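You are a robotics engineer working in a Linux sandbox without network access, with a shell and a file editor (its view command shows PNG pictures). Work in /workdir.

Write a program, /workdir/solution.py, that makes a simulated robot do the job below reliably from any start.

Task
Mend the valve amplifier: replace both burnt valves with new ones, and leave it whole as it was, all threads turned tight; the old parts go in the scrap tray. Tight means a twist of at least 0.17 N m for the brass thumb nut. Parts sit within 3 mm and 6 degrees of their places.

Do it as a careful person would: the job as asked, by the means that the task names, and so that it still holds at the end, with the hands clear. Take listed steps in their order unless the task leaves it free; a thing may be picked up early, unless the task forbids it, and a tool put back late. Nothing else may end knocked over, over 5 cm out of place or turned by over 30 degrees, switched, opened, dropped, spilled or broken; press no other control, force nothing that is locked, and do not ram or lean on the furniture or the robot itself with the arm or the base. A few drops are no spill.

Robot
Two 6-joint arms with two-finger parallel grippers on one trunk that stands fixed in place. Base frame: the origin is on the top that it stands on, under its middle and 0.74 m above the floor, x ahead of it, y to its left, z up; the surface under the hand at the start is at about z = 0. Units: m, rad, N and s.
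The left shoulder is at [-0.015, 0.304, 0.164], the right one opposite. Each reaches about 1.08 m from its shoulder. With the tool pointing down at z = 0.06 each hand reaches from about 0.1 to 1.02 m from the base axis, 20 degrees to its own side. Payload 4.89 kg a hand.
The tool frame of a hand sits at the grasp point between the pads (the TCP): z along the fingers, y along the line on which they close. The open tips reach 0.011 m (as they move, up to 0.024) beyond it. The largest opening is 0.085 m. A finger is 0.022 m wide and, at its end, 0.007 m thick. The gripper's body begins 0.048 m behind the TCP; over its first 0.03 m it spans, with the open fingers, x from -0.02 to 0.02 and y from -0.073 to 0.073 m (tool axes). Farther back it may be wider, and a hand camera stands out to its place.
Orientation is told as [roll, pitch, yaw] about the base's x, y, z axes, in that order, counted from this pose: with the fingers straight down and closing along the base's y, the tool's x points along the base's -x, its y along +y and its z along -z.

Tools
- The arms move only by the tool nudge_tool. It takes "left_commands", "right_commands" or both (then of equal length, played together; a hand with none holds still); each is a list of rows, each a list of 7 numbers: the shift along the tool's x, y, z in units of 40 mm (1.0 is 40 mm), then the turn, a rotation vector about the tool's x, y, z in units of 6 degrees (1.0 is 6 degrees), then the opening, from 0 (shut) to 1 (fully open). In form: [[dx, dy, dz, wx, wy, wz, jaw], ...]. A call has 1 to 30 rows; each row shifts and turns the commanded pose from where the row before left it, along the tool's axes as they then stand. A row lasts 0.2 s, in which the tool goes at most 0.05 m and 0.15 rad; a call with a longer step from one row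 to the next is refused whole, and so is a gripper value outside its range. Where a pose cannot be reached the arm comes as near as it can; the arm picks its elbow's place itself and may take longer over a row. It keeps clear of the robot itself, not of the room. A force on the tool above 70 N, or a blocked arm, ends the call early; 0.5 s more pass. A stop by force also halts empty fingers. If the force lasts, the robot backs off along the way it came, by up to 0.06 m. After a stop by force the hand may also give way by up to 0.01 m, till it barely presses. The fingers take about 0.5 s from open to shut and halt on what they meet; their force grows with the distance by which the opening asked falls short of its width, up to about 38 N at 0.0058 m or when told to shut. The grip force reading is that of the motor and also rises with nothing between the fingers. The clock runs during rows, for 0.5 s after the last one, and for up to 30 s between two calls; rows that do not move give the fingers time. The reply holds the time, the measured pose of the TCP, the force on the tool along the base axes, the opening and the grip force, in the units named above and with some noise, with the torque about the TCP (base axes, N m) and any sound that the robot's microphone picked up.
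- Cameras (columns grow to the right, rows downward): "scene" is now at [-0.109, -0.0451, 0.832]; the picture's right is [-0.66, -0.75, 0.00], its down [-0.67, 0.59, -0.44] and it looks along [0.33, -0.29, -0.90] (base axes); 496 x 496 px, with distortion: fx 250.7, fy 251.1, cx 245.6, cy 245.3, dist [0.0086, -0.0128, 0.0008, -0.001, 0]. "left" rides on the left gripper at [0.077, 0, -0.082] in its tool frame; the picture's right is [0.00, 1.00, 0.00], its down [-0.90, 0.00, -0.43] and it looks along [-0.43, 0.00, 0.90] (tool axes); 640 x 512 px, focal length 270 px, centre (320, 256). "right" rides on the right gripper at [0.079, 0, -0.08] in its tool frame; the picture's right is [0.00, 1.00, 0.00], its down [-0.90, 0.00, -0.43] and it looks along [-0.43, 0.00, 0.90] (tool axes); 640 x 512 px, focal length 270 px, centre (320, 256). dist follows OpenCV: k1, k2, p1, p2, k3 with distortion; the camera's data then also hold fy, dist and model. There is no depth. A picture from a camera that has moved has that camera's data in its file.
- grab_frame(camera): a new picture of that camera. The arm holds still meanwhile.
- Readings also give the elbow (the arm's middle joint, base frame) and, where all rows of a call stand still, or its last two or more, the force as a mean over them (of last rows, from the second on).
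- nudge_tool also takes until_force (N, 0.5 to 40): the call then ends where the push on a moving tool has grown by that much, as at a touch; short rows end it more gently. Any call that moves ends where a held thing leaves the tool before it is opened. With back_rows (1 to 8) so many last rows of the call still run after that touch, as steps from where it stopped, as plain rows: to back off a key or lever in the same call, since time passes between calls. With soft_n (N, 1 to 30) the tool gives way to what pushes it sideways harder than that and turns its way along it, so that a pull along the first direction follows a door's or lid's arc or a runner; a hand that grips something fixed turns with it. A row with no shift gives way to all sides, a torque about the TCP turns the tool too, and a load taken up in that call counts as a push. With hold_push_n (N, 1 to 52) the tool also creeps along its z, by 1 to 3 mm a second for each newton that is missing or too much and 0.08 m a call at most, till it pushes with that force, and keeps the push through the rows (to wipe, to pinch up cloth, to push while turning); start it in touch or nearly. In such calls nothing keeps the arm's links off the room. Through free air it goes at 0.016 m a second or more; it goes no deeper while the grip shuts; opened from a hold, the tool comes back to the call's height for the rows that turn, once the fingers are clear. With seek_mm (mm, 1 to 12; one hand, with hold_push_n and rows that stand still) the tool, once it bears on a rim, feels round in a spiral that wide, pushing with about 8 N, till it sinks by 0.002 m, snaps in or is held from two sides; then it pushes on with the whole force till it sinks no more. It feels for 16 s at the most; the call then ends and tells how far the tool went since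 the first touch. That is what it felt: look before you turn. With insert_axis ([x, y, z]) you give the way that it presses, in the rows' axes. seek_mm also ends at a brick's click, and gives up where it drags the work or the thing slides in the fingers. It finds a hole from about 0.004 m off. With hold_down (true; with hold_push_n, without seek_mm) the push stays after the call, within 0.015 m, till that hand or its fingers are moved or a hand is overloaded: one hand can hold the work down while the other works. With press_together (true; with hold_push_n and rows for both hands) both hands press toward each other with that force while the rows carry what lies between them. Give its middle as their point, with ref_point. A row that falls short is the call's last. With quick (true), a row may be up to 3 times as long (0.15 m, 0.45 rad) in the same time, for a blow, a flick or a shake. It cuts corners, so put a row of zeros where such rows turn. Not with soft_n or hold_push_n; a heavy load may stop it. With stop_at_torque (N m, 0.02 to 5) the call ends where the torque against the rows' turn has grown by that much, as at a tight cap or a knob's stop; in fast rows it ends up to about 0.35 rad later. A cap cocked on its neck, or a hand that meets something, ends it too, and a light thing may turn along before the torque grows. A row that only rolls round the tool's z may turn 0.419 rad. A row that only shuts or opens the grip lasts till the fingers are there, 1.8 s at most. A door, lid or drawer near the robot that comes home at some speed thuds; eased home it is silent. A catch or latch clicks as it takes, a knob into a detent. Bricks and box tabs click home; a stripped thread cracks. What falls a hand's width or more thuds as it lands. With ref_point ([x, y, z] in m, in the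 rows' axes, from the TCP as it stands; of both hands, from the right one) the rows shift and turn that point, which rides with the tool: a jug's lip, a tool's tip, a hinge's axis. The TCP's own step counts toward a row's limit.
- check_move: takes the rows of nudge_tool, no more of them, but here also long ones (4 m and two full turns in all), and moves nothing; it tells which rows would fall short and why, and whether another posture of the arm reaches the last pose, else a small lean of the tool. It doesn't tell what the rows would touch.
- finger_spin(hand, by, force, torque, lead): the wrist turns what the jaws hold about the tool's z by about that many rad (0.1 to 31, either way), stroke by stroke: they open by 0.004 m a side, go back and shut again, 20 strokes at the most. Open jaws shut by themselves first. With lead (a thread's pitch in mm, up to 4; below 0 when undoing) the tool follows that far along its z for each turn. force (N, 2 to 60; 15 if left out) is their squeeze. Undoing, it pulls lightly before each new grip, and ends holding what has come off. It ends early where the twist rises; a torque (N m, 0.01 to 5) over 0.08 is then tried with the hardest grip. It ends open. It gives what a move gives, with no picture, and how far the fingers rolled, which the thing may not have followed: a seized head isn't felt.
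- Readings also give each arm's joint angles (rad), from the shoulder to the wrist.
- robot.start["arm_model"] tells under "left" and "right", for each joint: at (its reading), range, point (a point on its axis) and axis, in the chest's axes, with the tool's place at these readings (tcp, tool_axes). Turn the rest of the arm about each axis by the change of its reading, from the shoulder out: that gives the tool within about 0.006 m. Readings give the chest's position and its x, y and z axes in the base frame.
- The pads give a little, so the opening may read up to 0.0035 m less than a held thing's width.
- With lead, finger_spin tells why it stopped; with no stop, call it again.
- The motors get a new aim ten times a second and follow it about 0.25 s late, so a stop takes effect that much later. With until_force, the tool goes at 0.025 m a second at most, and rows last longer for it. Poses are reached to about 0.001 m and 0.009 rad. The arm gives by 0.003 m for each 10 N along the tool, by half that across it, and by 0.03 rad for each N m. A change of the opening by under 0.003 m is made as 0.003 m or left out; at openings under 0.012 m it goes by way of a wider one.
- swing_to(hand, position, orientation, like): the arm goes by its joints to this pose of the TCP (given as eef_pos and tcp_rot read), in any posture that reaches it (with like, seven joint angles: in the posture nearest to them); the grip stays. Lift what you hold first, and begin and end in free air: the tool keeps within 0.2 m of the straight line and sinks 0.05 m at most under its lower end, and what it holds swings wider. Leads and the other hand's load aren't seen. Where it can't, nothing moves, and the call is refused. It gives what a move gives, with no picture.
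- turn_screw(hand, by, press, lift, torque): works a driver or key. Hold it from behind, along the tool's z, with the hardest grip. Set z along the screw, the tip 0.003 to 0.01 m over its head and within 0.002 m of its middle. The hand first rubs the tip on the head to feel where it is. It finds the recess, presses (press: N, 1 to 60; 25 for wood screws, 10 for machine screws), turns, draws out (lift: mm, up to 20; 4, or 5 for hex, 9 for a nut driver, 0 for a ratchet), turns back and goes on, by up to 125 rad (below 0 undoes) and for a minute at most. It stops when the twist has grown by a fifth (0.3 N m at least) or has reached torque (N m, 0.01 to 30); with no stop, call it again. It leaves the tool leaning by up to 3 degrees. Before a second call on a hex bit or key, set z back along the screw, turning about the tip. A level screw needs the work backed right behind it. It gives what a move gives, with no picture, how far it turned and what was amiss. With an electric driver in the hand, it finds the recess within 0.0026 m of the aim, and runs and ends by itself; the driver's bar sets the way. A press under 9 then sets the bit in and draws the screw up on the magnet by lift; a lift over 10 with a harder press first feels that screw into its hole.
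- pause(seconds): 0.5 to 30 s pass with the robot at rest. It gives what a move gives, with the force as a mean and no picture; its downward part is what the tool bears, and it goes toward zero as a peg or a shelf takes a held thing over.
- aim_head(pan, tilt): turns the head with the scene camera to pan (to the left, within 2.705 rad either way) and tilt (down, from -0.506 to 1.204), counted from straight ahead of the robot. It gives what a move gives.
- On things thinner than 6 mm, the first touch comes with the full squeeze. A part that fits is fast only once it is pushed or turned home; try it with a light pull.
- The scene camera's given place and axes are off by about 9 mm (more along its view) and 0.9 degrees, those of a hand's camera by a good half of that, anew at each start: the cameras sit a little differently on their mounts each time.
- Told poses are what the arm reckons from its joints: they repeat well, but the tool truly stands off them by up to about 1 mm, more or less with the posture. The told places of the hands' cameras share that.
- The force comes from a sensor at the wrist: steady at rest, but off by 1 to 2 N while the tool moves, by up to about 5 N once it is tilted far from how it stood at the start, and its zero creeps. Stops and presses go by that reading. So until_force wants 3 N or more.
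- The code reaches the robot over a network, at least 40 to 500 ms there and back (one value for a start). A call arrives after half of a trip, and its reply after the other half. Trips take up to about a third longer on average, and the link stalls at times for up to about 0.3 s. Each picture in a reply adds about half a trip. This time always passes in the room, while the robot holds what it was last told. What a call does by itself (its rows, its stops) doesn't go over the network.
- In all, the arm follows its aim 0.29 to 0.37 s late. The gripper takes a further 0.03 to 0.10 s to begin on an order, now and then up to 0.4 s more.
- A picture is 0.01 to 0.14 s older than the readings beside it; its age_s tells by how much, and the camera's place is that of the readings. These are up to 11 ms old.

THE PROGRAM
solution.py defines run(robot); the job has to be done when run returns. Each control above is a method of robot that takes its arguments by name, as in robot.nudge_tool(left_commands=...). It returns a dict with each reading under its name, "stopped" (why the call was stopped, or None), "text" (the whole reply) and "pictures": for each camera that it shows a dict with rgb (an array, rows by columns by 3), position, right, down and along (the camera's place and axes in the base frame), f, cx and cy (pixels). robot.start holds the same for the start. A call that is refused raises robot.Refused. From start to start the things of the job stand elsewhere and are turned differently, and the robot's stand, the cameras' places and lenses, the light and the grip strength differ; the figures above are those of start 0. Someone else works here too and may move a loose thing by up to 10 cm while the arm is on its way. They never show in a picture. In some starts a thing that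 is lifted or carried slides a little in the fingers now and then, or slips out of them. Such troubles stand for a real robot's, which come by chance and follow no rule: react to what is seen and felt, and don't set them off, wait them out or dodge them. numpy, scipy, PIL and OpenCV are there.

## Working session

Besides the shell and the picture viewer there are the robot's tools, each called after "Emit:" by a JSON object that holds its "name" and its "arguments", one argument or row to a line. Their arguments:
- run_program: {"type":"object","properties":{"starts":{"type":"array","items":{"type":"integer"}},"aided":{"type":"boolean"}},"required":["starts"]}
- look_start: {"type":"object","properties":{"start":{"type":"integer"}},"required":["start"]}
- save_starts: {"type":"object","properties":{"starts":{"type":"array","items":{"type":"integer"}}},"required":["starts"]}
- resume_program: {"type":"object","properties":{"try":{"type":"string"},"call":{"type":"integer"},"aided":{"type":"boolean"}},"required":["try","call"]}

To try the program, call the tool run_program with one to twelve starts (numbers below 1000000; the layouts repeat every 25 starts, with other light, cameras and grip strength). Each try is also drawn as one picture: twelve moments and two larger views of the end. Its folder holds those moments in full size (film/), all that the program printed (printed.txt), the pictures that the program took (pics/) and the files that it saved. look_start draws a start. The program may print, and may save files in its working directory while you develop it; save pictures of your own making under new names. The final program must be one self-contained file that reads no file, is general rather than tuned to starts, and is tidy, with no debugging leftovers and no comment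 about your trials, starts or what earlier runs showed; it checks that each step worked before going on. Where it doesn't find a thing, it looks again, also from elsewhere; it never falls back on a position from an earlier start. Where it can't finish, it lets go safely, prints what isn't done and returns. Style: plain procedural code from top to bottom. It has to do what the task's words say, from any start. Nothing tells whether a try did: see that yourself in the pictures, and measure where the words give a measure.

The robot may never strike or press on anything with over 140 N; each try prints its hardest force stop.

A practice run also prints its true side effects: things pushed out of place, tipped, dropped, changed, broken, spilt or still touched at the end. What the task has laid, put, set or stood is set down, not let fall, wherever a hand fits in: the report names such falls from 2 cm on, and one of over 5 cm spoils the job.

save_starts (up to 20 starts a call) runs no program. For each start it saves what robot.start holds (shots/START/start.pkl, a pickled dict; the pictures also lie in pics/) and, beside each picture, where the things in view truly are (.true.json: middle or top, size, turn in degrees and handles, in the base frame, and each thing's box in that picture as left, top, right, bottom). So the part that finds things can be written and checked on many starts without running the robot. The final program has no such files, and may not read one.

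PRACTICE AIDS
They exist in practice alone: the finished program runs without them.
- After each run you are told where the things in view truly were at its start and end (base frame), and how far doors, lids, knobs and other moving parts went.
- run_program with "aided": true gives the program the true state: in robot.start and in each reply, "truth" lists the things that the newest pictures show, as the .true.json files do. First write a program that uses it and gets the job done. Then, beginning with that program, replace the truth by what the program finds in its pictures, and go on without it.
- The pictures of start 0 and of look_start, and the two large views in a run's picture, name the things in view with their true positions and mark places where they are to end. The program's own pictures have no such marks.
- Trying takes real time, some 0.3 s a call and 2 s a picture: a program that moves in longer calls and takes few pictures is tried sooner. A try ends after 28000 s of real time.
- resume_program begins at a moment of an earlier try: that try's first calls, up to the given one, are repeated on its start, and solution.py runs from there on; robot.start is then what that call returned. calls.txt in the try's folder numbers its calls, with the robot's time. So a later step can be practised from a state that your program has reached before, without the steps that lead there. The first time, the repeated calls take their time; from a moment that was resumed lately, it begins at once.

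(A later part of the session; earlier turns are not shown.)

View /workdir/tmp/a.png

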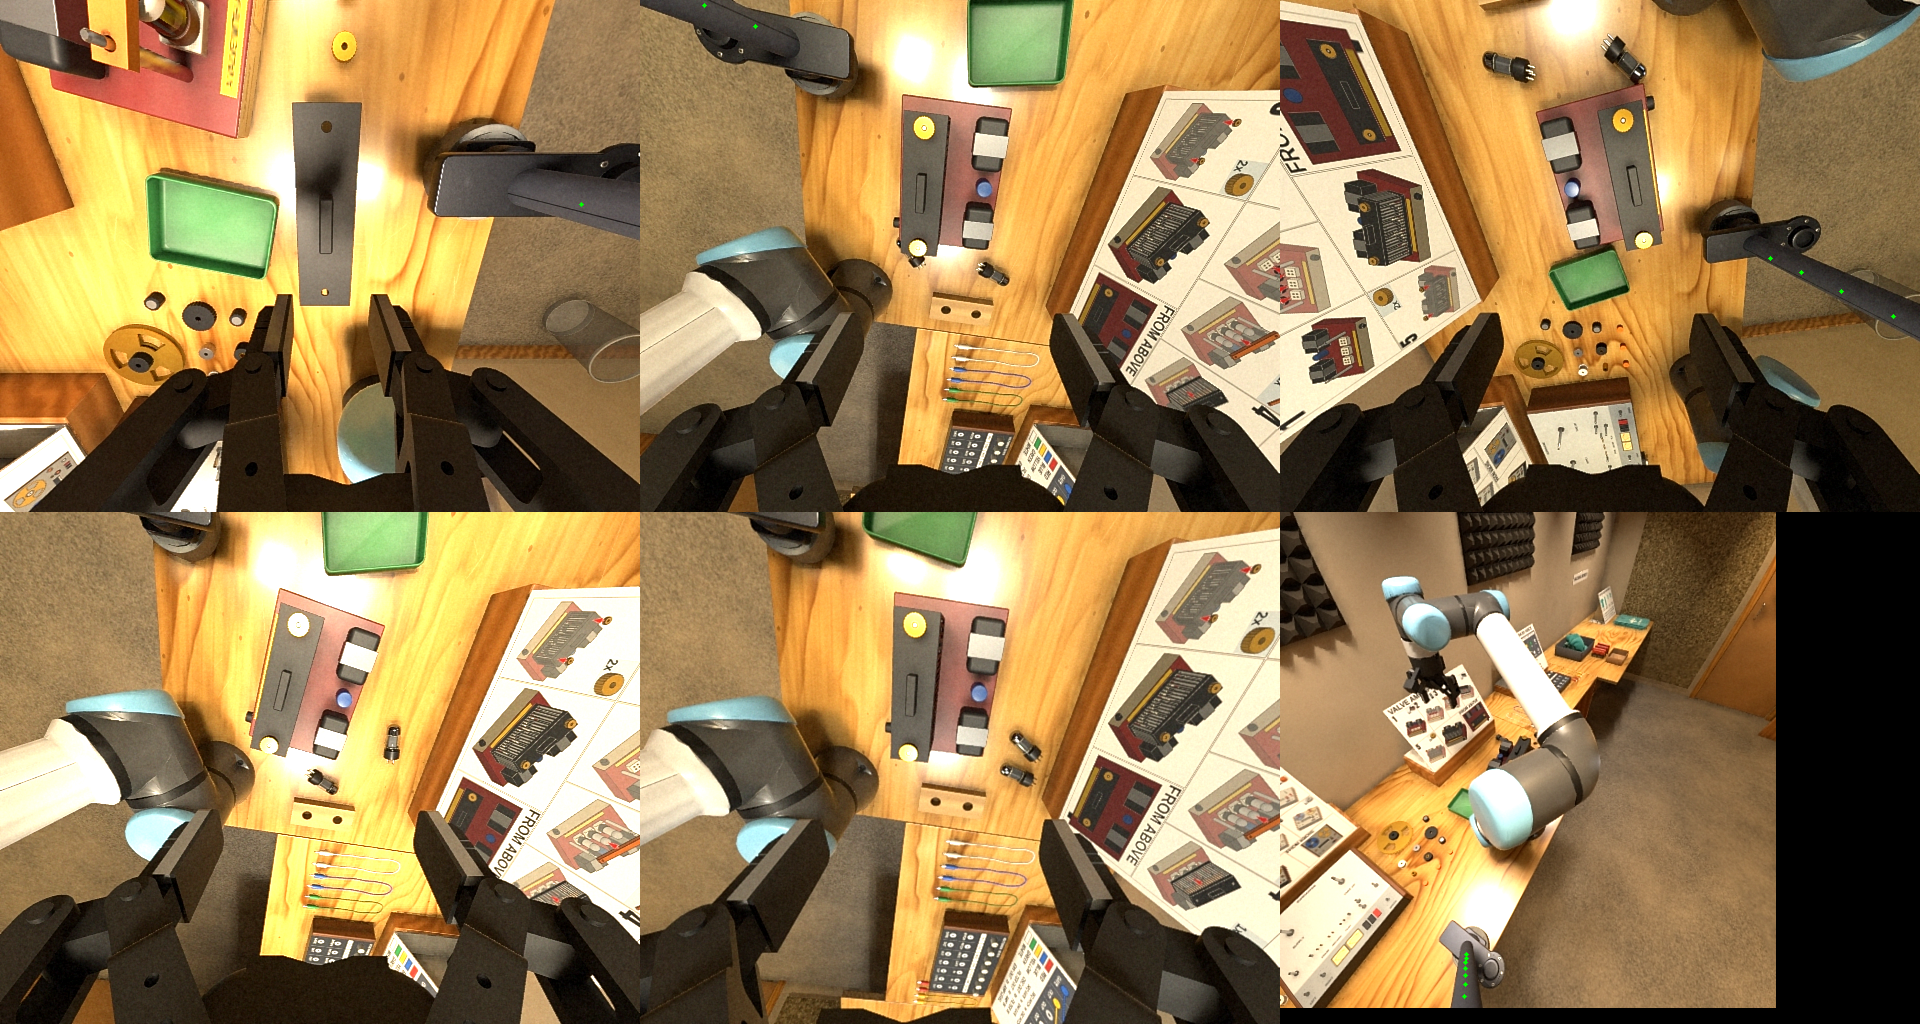

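```bash
cd /workdir && wc -l src/*.py && cat src/a_head.py src/b_arm.py src/c_move.py
```

```text
   96 src/a_head.py
  206 src/b_arm.py
  120 src/c_move.py
  240 src/d_see.py
   13 src/dev.py
  161 src/e_things.py
  168 src/f_find.py
  218 src/g_hand.py
  323 src/h_job.py
 1545 total
"""Mend the valve amplifier: open it, swap the two burnt valves for new ones and close it again.

The right arm does the job and the left one is folded away. Places are 4 x 4 frames in the base
frame. Things are found by colour, then measured by fitting their edges in the hand camera's
pictures. Every move through the air is checked against a model of the arm and the bench.
"""
from itertools import islice, product

import cv2
import numpy as np
from scipy.spatial.transform import Rotation

UP = np.array([0.0, 0.0, 1.0])
STATE = {}          # the robot, its last reply, the commanded pose, the camera's correction
THINGS = {}         # name -> (frame, boxes): what the arm has to keep clear of
MOUNTED = {}        # name -> frame on the amplifier, for the parts that sit on it


class Trouble(Exception):
    """A step did not work out."""


# ---------------------------------------------------------------- frames

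def frame(position=(0, 0, 0), turn=(0, 0, 0)):
    """A frame from a position and a rotation vector or matrix."""
    result = np.eye(4)
    turn = np.asarray(turn, float)
    result[:3, :3] = turn if turn.ndim == 2 else cv2.Rodrigues(turn)[0]
    result[:3, 3] = position
    return result


def flat(x, y, z=0.0, yaw=0.0):
    return frame((x, y, z), (0, 0, yaw))


def shifted(place, by):
    return frame(by) @ place


def backed(tool, by):
    return tool @ frame((0, 0, -by))


def rolled(place, by):
    return place @ frame(turn=(0, 0, by))


def inverse(place):
    return frame(-place[:3, :3].T @ place[:3, 3], place[:3, :3].T)


def apply(place, points):
    return np.asarray(points, float) @ place[:3, :3].T + place[:3, 3]


def turn_of(place):
    return Rotation.from_matrix(place[:3, :3]).as_rotvec()


def yaw_of(place):
    return np.arctan2(place[1, 0], place[0, 0])


def apart(a, b):
    """Distance and angle between two frames."""
    cosine = (np.sum(a[:3, :3] * b[:3, :3]) - 1) / 2
    return np.linalg.norm(a[:3, 3] - b[:3, 3]), np.arccos(np.clip(cosine, -1, 1))


def between(a, b, share):
    turn = frame(turn=turn_of(inverse(a) @ b) * share)
    return frame(a[:3, 3] + (b[:3, 3] - a[:3, 3]) * share, (a @ turn)[:3, :3])


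def wrapped(angle, period=2 * np.pi):
    return (angle + period / 2) % period - period / 2


def box(x0, x1, y0, y1, z0, z1):
    return np.array([[x0, y0, z0], [x1, y1, z1]], float)


def corners(bounds):
    return np.array([[x, y, z] for x in bounds[:, 0] for y in bounds[:, 1] for z in bounds[:, 2]])


DOWN = frame(turn=(0, np.pi, 0))        # fingers straight down, closing along y


def from_above(x, y, z, yaw=0.0, lean=0.0):
    """A tool frame whose camera looks toward yaw; with lean > 0 the fingers point that way too."""
    return flat(x, y, z, yaw) @ DOWN @ frame(turn=(0, -lean, 0))


# ---------------------------------------------------------------- the arm's geometry

JOINT_LOW = np.array([-2.9, -1.6, 0.15, -1.1, 0.3, -2.98])
JOINT_HIGH = np.array([2.9, 1.9, 2.8, 4.7, 2.84, 2.98])
FOOT = np.array([0.06, -0.42])          # the right arm's first axis
SHOULDER_SWEEP = 0.222                  # how far its shoulder swings out, at the height of the cage
HOVER = 0.065                           # how far from a thing the hand stops to look at it
CLUTTER_HEIGHT = 0.035
CAMERA_MOUNT = rolled(frame((0.077, 0, -0.0814), (0, -np.radians(25.5), 0)), np.pi / 2)
TRUNK_BOXES = [box(-0.13, 0.055, -0.05, 0.05, 0, 0.19), box(-0.1, 0.005, -0.05, 0.03, 0.19, 0.35),
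               box(-0.2, -0.008, -0.09, 0.05, 0.35, 1.0), box(-0.02, 0.14, 0.34, 0.5, 0, 0.24)]
HAND_BOXES = [box(-0.043, 0.043, -0.043, 0.043, -0.17, -0.072), box(0.03, 0.105, -0.035, 0.035, -0.137, -0.073),
              box(-0.02, 0.02, -0.066, 0.066, -0.08, -0.025), box(-0.012, 0.012, -0.034, 0.034, -0.025, 0.023)]


def skeleton(joints, side=1):
    """The tool frames, and the points and axes of the links, for rows of joint angles."""
    q = np.atleast_2d(joints)[:, :, None]
    heading, zero = side * q[:, 0], 0 * q[:, 0]
    ahead = np.hstack([np.cos(heading), np.sin(heading), zero])
    aside = side * np.hstack([-np.sin(heading), np.cos(heading), zero])
    bend = q[:, 1] + q[:, 2]
    pitch = bend - q[:, 3]
    base = zero + [FOOT[0], side * FOOT[1], 0.164]
    elbow = base + 0.425 * (np.sin(q[:, 1]) * ahead + np.cos(q[:, 1]) * UP)
    wrist = elbow + 0.392 * (np.sin(bend) * ahead + np.cos(bend) * UP)
    onward = np.cos(pitch) * ahead - np.sin(pitch) * UP
    centre = wrist + 0.134 * aside + 0.1 * onward
    z = aside * np.cos(q[:, 4]) - (np.sin(pitch) * ahead + np.cos(pitch) * UP) * np.sin(q[:, 4])
    x = -onward * np.cos(q[:, 5]) - side * np.cross(z, onward) * np.sin(q[:, 5])
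    tools = np.tile(np.eye(4), (len(q), 1, 1))
    tools[:, :3] = np.stack([x, np.cross(z, x), z, centre + 0.242 * z], axis=2)
    return tools, base, elbow, wrist, centre, aside, onward


def joints_for(tool):
    """The right arm's joint angles for a tool frame, or None where it is out of reach."""
    x, z = tool[:3, 0], tool[:3, 2]
    centre = tool[:3, 3] - 0.242 * z - [*FOOT, 0.164]
    radius = np.hypot(centre[0], centre[1])
    if radius < 0.15:
        return None
    heading = np.arctan2(centre[1], centre[0]) - np.arcsin(0.134 / radius)
    ahead = np.array([np.cos(heading), np.sin(heading), 0])
    pitch = np.arctan2(-z @ ahead, -z[2])
    onward = np.cos(pitch) * ahead - np.sin(pitch) * UP
    out, high = (centre - 0.1 * onward) @ ahead, centre[2] - 0.1 * onward[2]
    cosine = (out ** 2 + high ** 2 - 0.425 ** 2 - 0.392 ** 2) / (2 * 0.425 * 0.392)
    if abs(cosine) > 1:
        return None
    elbow = np.arccos(cosine)
    shoulder = np.arctan2(out, high) - np.arctan2(0.392 * np.sin(elbow), 0.425 + 0.392 * cosine)
    swing = np.arccos(np.clip(z[1] * ahead[0] - z[0] * ahead[1], -1, 1))
    roll = np.arctan2(-np.cross(z, onward) @ x, -onward @ x)
    joints = np.array([heading, shoulder, elbow, shoulder + elbow - pitch, swing, roll])
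    return joints if np.all(joints > JOINT_LOW) and np.all(joints < JOINT_HIGH) else None


def tip_reach(gap):
    """How far the finger tips stand beyond the TCP."""
    return np.sqrt(0.0572 ** 2 - (gap / 2 - 0.005) ** 2) - 0.0335


def finger_parts(gap):
    """One finger as straight pieces: (y, z) at both ends, half width along x, half thickness."""
    y, tip = gap / 2, tip_reach(gap)
    knuckle = (y + 0.0255, tip - 0.051)
    crank = (0.055 + gap / 12, -0.063 - gap * 0.28)
    return [((y + 0.004, tip - 0.004), (y + 0.004, tip - 0.036), 0.011, 0.004),
            ((y + 0.007, tip - 0.026), (y + 0.012, tip - 0.045), 0.013, 0.007),
            ((y + 0.012, tip - 0.042), knuckle, 0.014, 0.007),
            (knuckle, crank, 0.014, 0.008),
            ((y + 0.008, tip - 0.046), (0.013, -0.077), 0.02, 0.007)]


def hand_balls(gap):
    """The gripper and its camera as balls (x, y, z, radius) in the tool frame."""
    balls = [(0, 0, z, 0.043) for z in (-0.135, -0.115, -0.095)]
    balls += [(0, y, -0.07, 0.023) for y in (-0.02, 0, 0.02)]
    balls += [(x, y, z, 0.022) for x, z in ((0.05, -0.115), (0.083, -0.095)) for y in (-0.012, 0.012)]
    for start, end, width, radius in finger_parts(gap):
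        for y, z in np.linspace(start, end, 5):
            balls += [(x, side * y, z, radius) for x in (radius - width, 0, width - radius) for side in (-1, 1)]
    return np.array(balls)


def balls_of(boxes):
    """Fill boxes with balls."""
    balls = []
    for low, high in boxes:
        radius = min(np.min(high - low) / 2, 0.014)
        axes = [np.linspace(a + radius, b - radius, int(np.ceil((b - a - 2 * radius) / 0.016)) + 1)
                for a, b in zip(low, high)]
        balls += [(x, y, z, radius) for x in axes[0] for y in axes[1] for z in axes[2]]
    return np.array(balls)


def arm_balls(joints):
    """The tool frames, and the links as balls: centres, radii and the number of their link."""
    tools, base, elbow, wrist, centre, aside, onward = skeleton(joints)
    z = tools[:, :3, 2]
    ahead = np.cross(aside, UP)
    links = [(base - 0.13 * UP, base + 0.02 * UP, 0.066, 4),
             (base + 0.05 * aside, base + 0.145 * aside, 0.075, 5),
             (base + 0.138 * aside, elbow + 0.138 * aside, 0.062, 14),
             (elbow + 0.02 * aside, elbow + 0.155 * aside, 0.07, 4),
             (elbow + 0.007 * aside, wrist + 0.007 * aside, 0.047, 13),
             (wrist - 0.025 * aside, wrist + 0.134 * aside, 0.05, 6),
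             (centre - 0.125 * onward, centre, 0.05, 5),
             (centre - 0.025 * z, centre + 0.085 * z, 0.047, 5)]
    rim = base + 0.186 * aside
    links += [(rim + 0.046 * spoke, rim - 0.046 * spoke, 0.03, 2)
              for spoke in (ahead, UP, 0.707 * (ahead + UP), 0.707 * (ahead - UP))]
    centres = np.concatenate([np.linspace(a, b, count, axis=1) for a, b, _, count in links], axis=1)
    counts = [link[3] for link in links]
    numbers = [*range(8), 1, 1, 1, 1]
    return tools, centres, np.repeat([link[2] for link in links], counts), np.repeat(numbers, counts)


def box_distance(points, place, boxes):
    """Distance from each point to the nearest of a thing's boxes (below 0 inside)."""
    local = apply(inverse(place), points)
    nearest = np.inf
    for low, high in boxes:
        out = np.maximum(low - local, local - high)
        nearest = np.minimum(nearest, np.linalg.norm(np.maximum(out, 0), axis=-1) + np.minimum(out.max(-1), 0))
    return nearest


def room_distance(points, skip=()):
    """Distance from each point to the known things and to the odds and ends on the bench."""
    nearest = np.hypot(bench_distance("clutter", points), np.maximum(points[..., 2] - CLUTTER_HEIGHT, 0))
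    for name, (place, boxes) in THINGS.items():
        if name not in skip:
            nearest = np.minimum(nearest, box_distance(points, place, boxes))
    return nearest


def clearance(joints, gap, load=None, skip=(), low=False):
    """The least room that arm, hand and load have, for each row of joint angles.

    The hand and its load may touch the things named in skip; with low, also the bench.
    """
    tools, arm, radii, link = arm_balls(joints)
    hand = hand_balls(gap) if load is None else np.vstack([hand_balls(gap), load])
    held = hand[:, :3] @ tools[:, :3, :3].transpose(0, 2, 1) + tools[:, None, :3, 3]
    room = [room_distance(arm[:, link > 0]) - radii[link > 0], room_distance(held, skip) - hand[:, 3],
            arm[:, link > 1, 2] - radii[link > 1] - 0.01]
    bulky = slice(0, 10) if low else slice(None)
    room.append(held[:, bulky, 2] - hand[bulky, 3])
    every = np.r_[0:10, 10:len(hand):5]
    for mine, my_radii, others in ((held[:, every], hand[every, 3], (link < 3) | (link == 4)),
                                   (arm[:, link > 4], radii[link > 4], link < 3)):
        spans = np.linalg.norm(mine[:, :, None] - arm[:, None, others], axis=3) - radii[others]
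        room.append(spans.min(2) - my_radii)
    return np.min([part.min(1) for part in room], axis=0)


def joint_steps(a, b, step=0.035):
    weights = np.array([1, 1, 1, 0.5, 0.5, 0.3])
    return np.linspace(a, b, int(np.max(np.abs(b - a) * weights) / step) + 2)


def find_path(start, goal, gap, load=None):
    """Joint waypoints from start to goal that keep clear of everything, or None."""
    ends = clearance(np.array([start, goal]), gap, load)

    def free(a, b):
        steps = joint_steps(a, b)
        wanted = np.full(len(steps), 0.015)
        for end, room in zip((start, goal), ends):
            wanted = np.minimum(wanted, room - 0.002 + 0.02 * np.abs(steps - end).max(1))
        return all(np.all(clearance(steps[part], gap, load) >= wanted[part])
                   for part in (slice(None, None, 6), slice(None)))

    def raised(joints, height):
        tool = skeleton(joints)[0][0]
        return joints_for(shifted(tool, UP * max(height - tool[2, 3], 0)))

    if free(start, goal):
        return [start, goal]
    for height in (0.14, 0.2, 0.26, 0.32, 0.38, 0.44):
        path = [start, raised(start, height), raised(goal, height), goal]
        if all(q is not None for q in path) and all(free(a, b) for a, b in zip(path, path[1:])):
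            return path
    random = np.random.default_rng(0)
    trees = [[[start]], [[goal]]]
    for count in range(240):
        grown, other = trees[count % 2], trees[1 - count % 2]
        near = (start, goal)[random.integers(2)]
        level = random.uniform() < 0.7 and max(abs(q[4] - np.pi / 2) for q in (start, goal)) < 0.05
        via = near + random.normal(size=6) * [0.4, 0.35, 0.4, 0.4, 0.3, 0.9]
        if level:
            via[3:5] = via[1] + via[2] - (near[1] + near[2] - near[3]), near[4]
        via = np.clip(via, JOINT_LOW, JOINT_HIGH)
        if skeleton(via)[0][0, 2, 2] > -0.45 or clearance(via, gap, load)[0] < 0.015:
            continue
        stems = [min(tree, key=lambda path: np.abs(path[-1] - via).sum()) for tree in (grown, other)]
        if free(stems[0][-1], via):
            grown.append(stems[0] + [via])
            if free(via, stems[1][-1]):
                path = grown[-1] + stems[1][::-1]
                return path[::-1] if count % 2 else path
    return None


# ---------------------------------------------------------------- moving

def measured(hand="right"):
    reply = STATE["reply"]
    turn = Rotation.from_euler("xyz", reply[hand + "_tcp_rot"]).as_matrix()
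    return frame(reply[hand + "_eef_pos"], turn) @ DOWN


def reading(name):
    return np.array(STATE["reply"]["right_" + name])


def rows_through(start, poses, gap):
    rows = []
    for pose in poses:
        step = inverse(start) @ pose
        rows.append([*(step[:3, 3] / 0.04), *(turn_of(step) / np.radians(6)), gap / 0.085])
        start = pose
    return np.array(rows).tolist()


def play(poses, gap=None, **options):
    """Take the right hand through these frames; returns why it stopped early, or None."""
    if gap is not None:
        STATE["gap"] = gap
    for first in range(0, len(poses), 30):
        part = poses[first:first + 30]
        reply = STATE["robot"].nudge_tool(right_commands=rows_through(STATE["tool"], part, STATE["gap"]), **options)
        STATE["reply"] = reply
        if reply["stopped"] or "hold_push_n" in options or "soft_n" in options:
            STATE["tool"] = measured()
            return reply["stopped"]
        pressed = np.linalg.norm(reading("contact_force")) > 4
        STATE["tool"] = between(part[-1], measured(), 0 if pressed else 0.5)
    return None


def line_to(goal, step=0.03, start=None):
    start = STATE["tool"] if start is None else start
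    distance, angle = apart(start, goal)
    count = int(max(distance / step, angle / 0.12)) + 1
    return [between(start, goal, (i + 1) / count) for i in range(count)]


def slide(goal, step=0.03, gap=None, **options):
    """Move in a straight line."""
    return play(line_to(goal, step), gap, **options)


def rise(height, step=0.03):
    return slide(shifted(STATE["tool"], UP * height), step)


def set_jaws(gap):
    play([STATE["tool"]], gap)
    return float(reading("finger_gap"))


def frames_along(path, side=1):
    """Tool frames along joint waypoints, spaced to fit into rows."""
    fine = skeleton(np.vstack([joint_steps(a, b, 0.005) for a, b in zip(path, path[1:])]), side)[0]
    poses = [fine[0]]
    for pose in fine[1:-1]:
        distance, angle = apart(poses[-1], pose)
        if distance > 0.03 or angle > 0.11:
            poses.append(pose)
    return poses[1:] + [fine[-1]]


def load_balls():
    return None if STATE["held"] is None else STATE["held"]["balls"]


def travel(goal, gap=None):
    """Go to a tool frame through free air. False, with nothing moved, where there is no way."""
    joints = joints_for(goal)
    gap = STATE["gap"] if gap is None else gap
    width = max(gap, float(reading("finger_gap")))
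    if joints is None or clearance(joints, width, load_balls())[0] < 0.002:
        return False
    start = joints_for(STATE["tool"])
    start = np.delete(reading("joint angles"), 2) if start is None else start
    path = find_path(start, joints, width, load_balls())
    if path is None:
        return False
    stopped = play(frames_along(path), gap)
    if stopped or apart(measured(), goal)[0] > 0.012:
        raise Trouble(f"a move through the air fell short ({stopped})")
    return True


def room_at(tool, gap, skip=(), load=None):
    """The least room that the hand has in coming to a frame along its fingers and leaving it upward."""
    joints = [joints_for(pose) for pose in (tool, backed(tool, HOVER / 2), backed(tool, HOVER), shifted(tool, UP * HOVER))]
    if any(q is None for q in joints) or np.ptp(joints, axis=0).max() > 1.2:
        return -1.0
    return clearance(np.array(joints), gap, load, skip, low=True).min()


def play_left(poses, gap):
    """Take the left hand through these frames, and note the room that its arm then takes."""
    for first in range(0, len(poses), 30):
        rows = rows_through(measured("left"), poses[first:first + 30], gap)
        STATE["reply"] = STATE["robot"].nudge_tool(left_commands=rows)
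        if STATE["reply"]["stopped"]:
            break
    _, centres, radii, link = arm_balls(np.delete(STATE["reply"]["left_joint angles"], 2))
    low, high = [centres[0] * [1, -1, 1] + side * radii[:, None] for side in (-1, 1)]
    THINGS["left arm"] = (np.eye(4), [np.array([low[link == i].min(0), high[link == i].max(0)]) for i in range(1, 8)])
    THINGS["left hand"] = (measured("left"), HAND_BOXES)
    if STATE["reply"]["stopped"] or apart(measured("left"), poses[-1])[0] > 0.01:
        raise Trouble(f"the left arm fell short ({STATE['reply']['stopped']})")


def slide_left(goal, gap):
    play_left(line_to(goal, 0.02, measured("left")), gap)


def swing_left(joints, gap):
    play_left(frames_along([np.delete(STATE["reply"]["left_joint angles"], 2), np.array(joints)], -1), gap)
```

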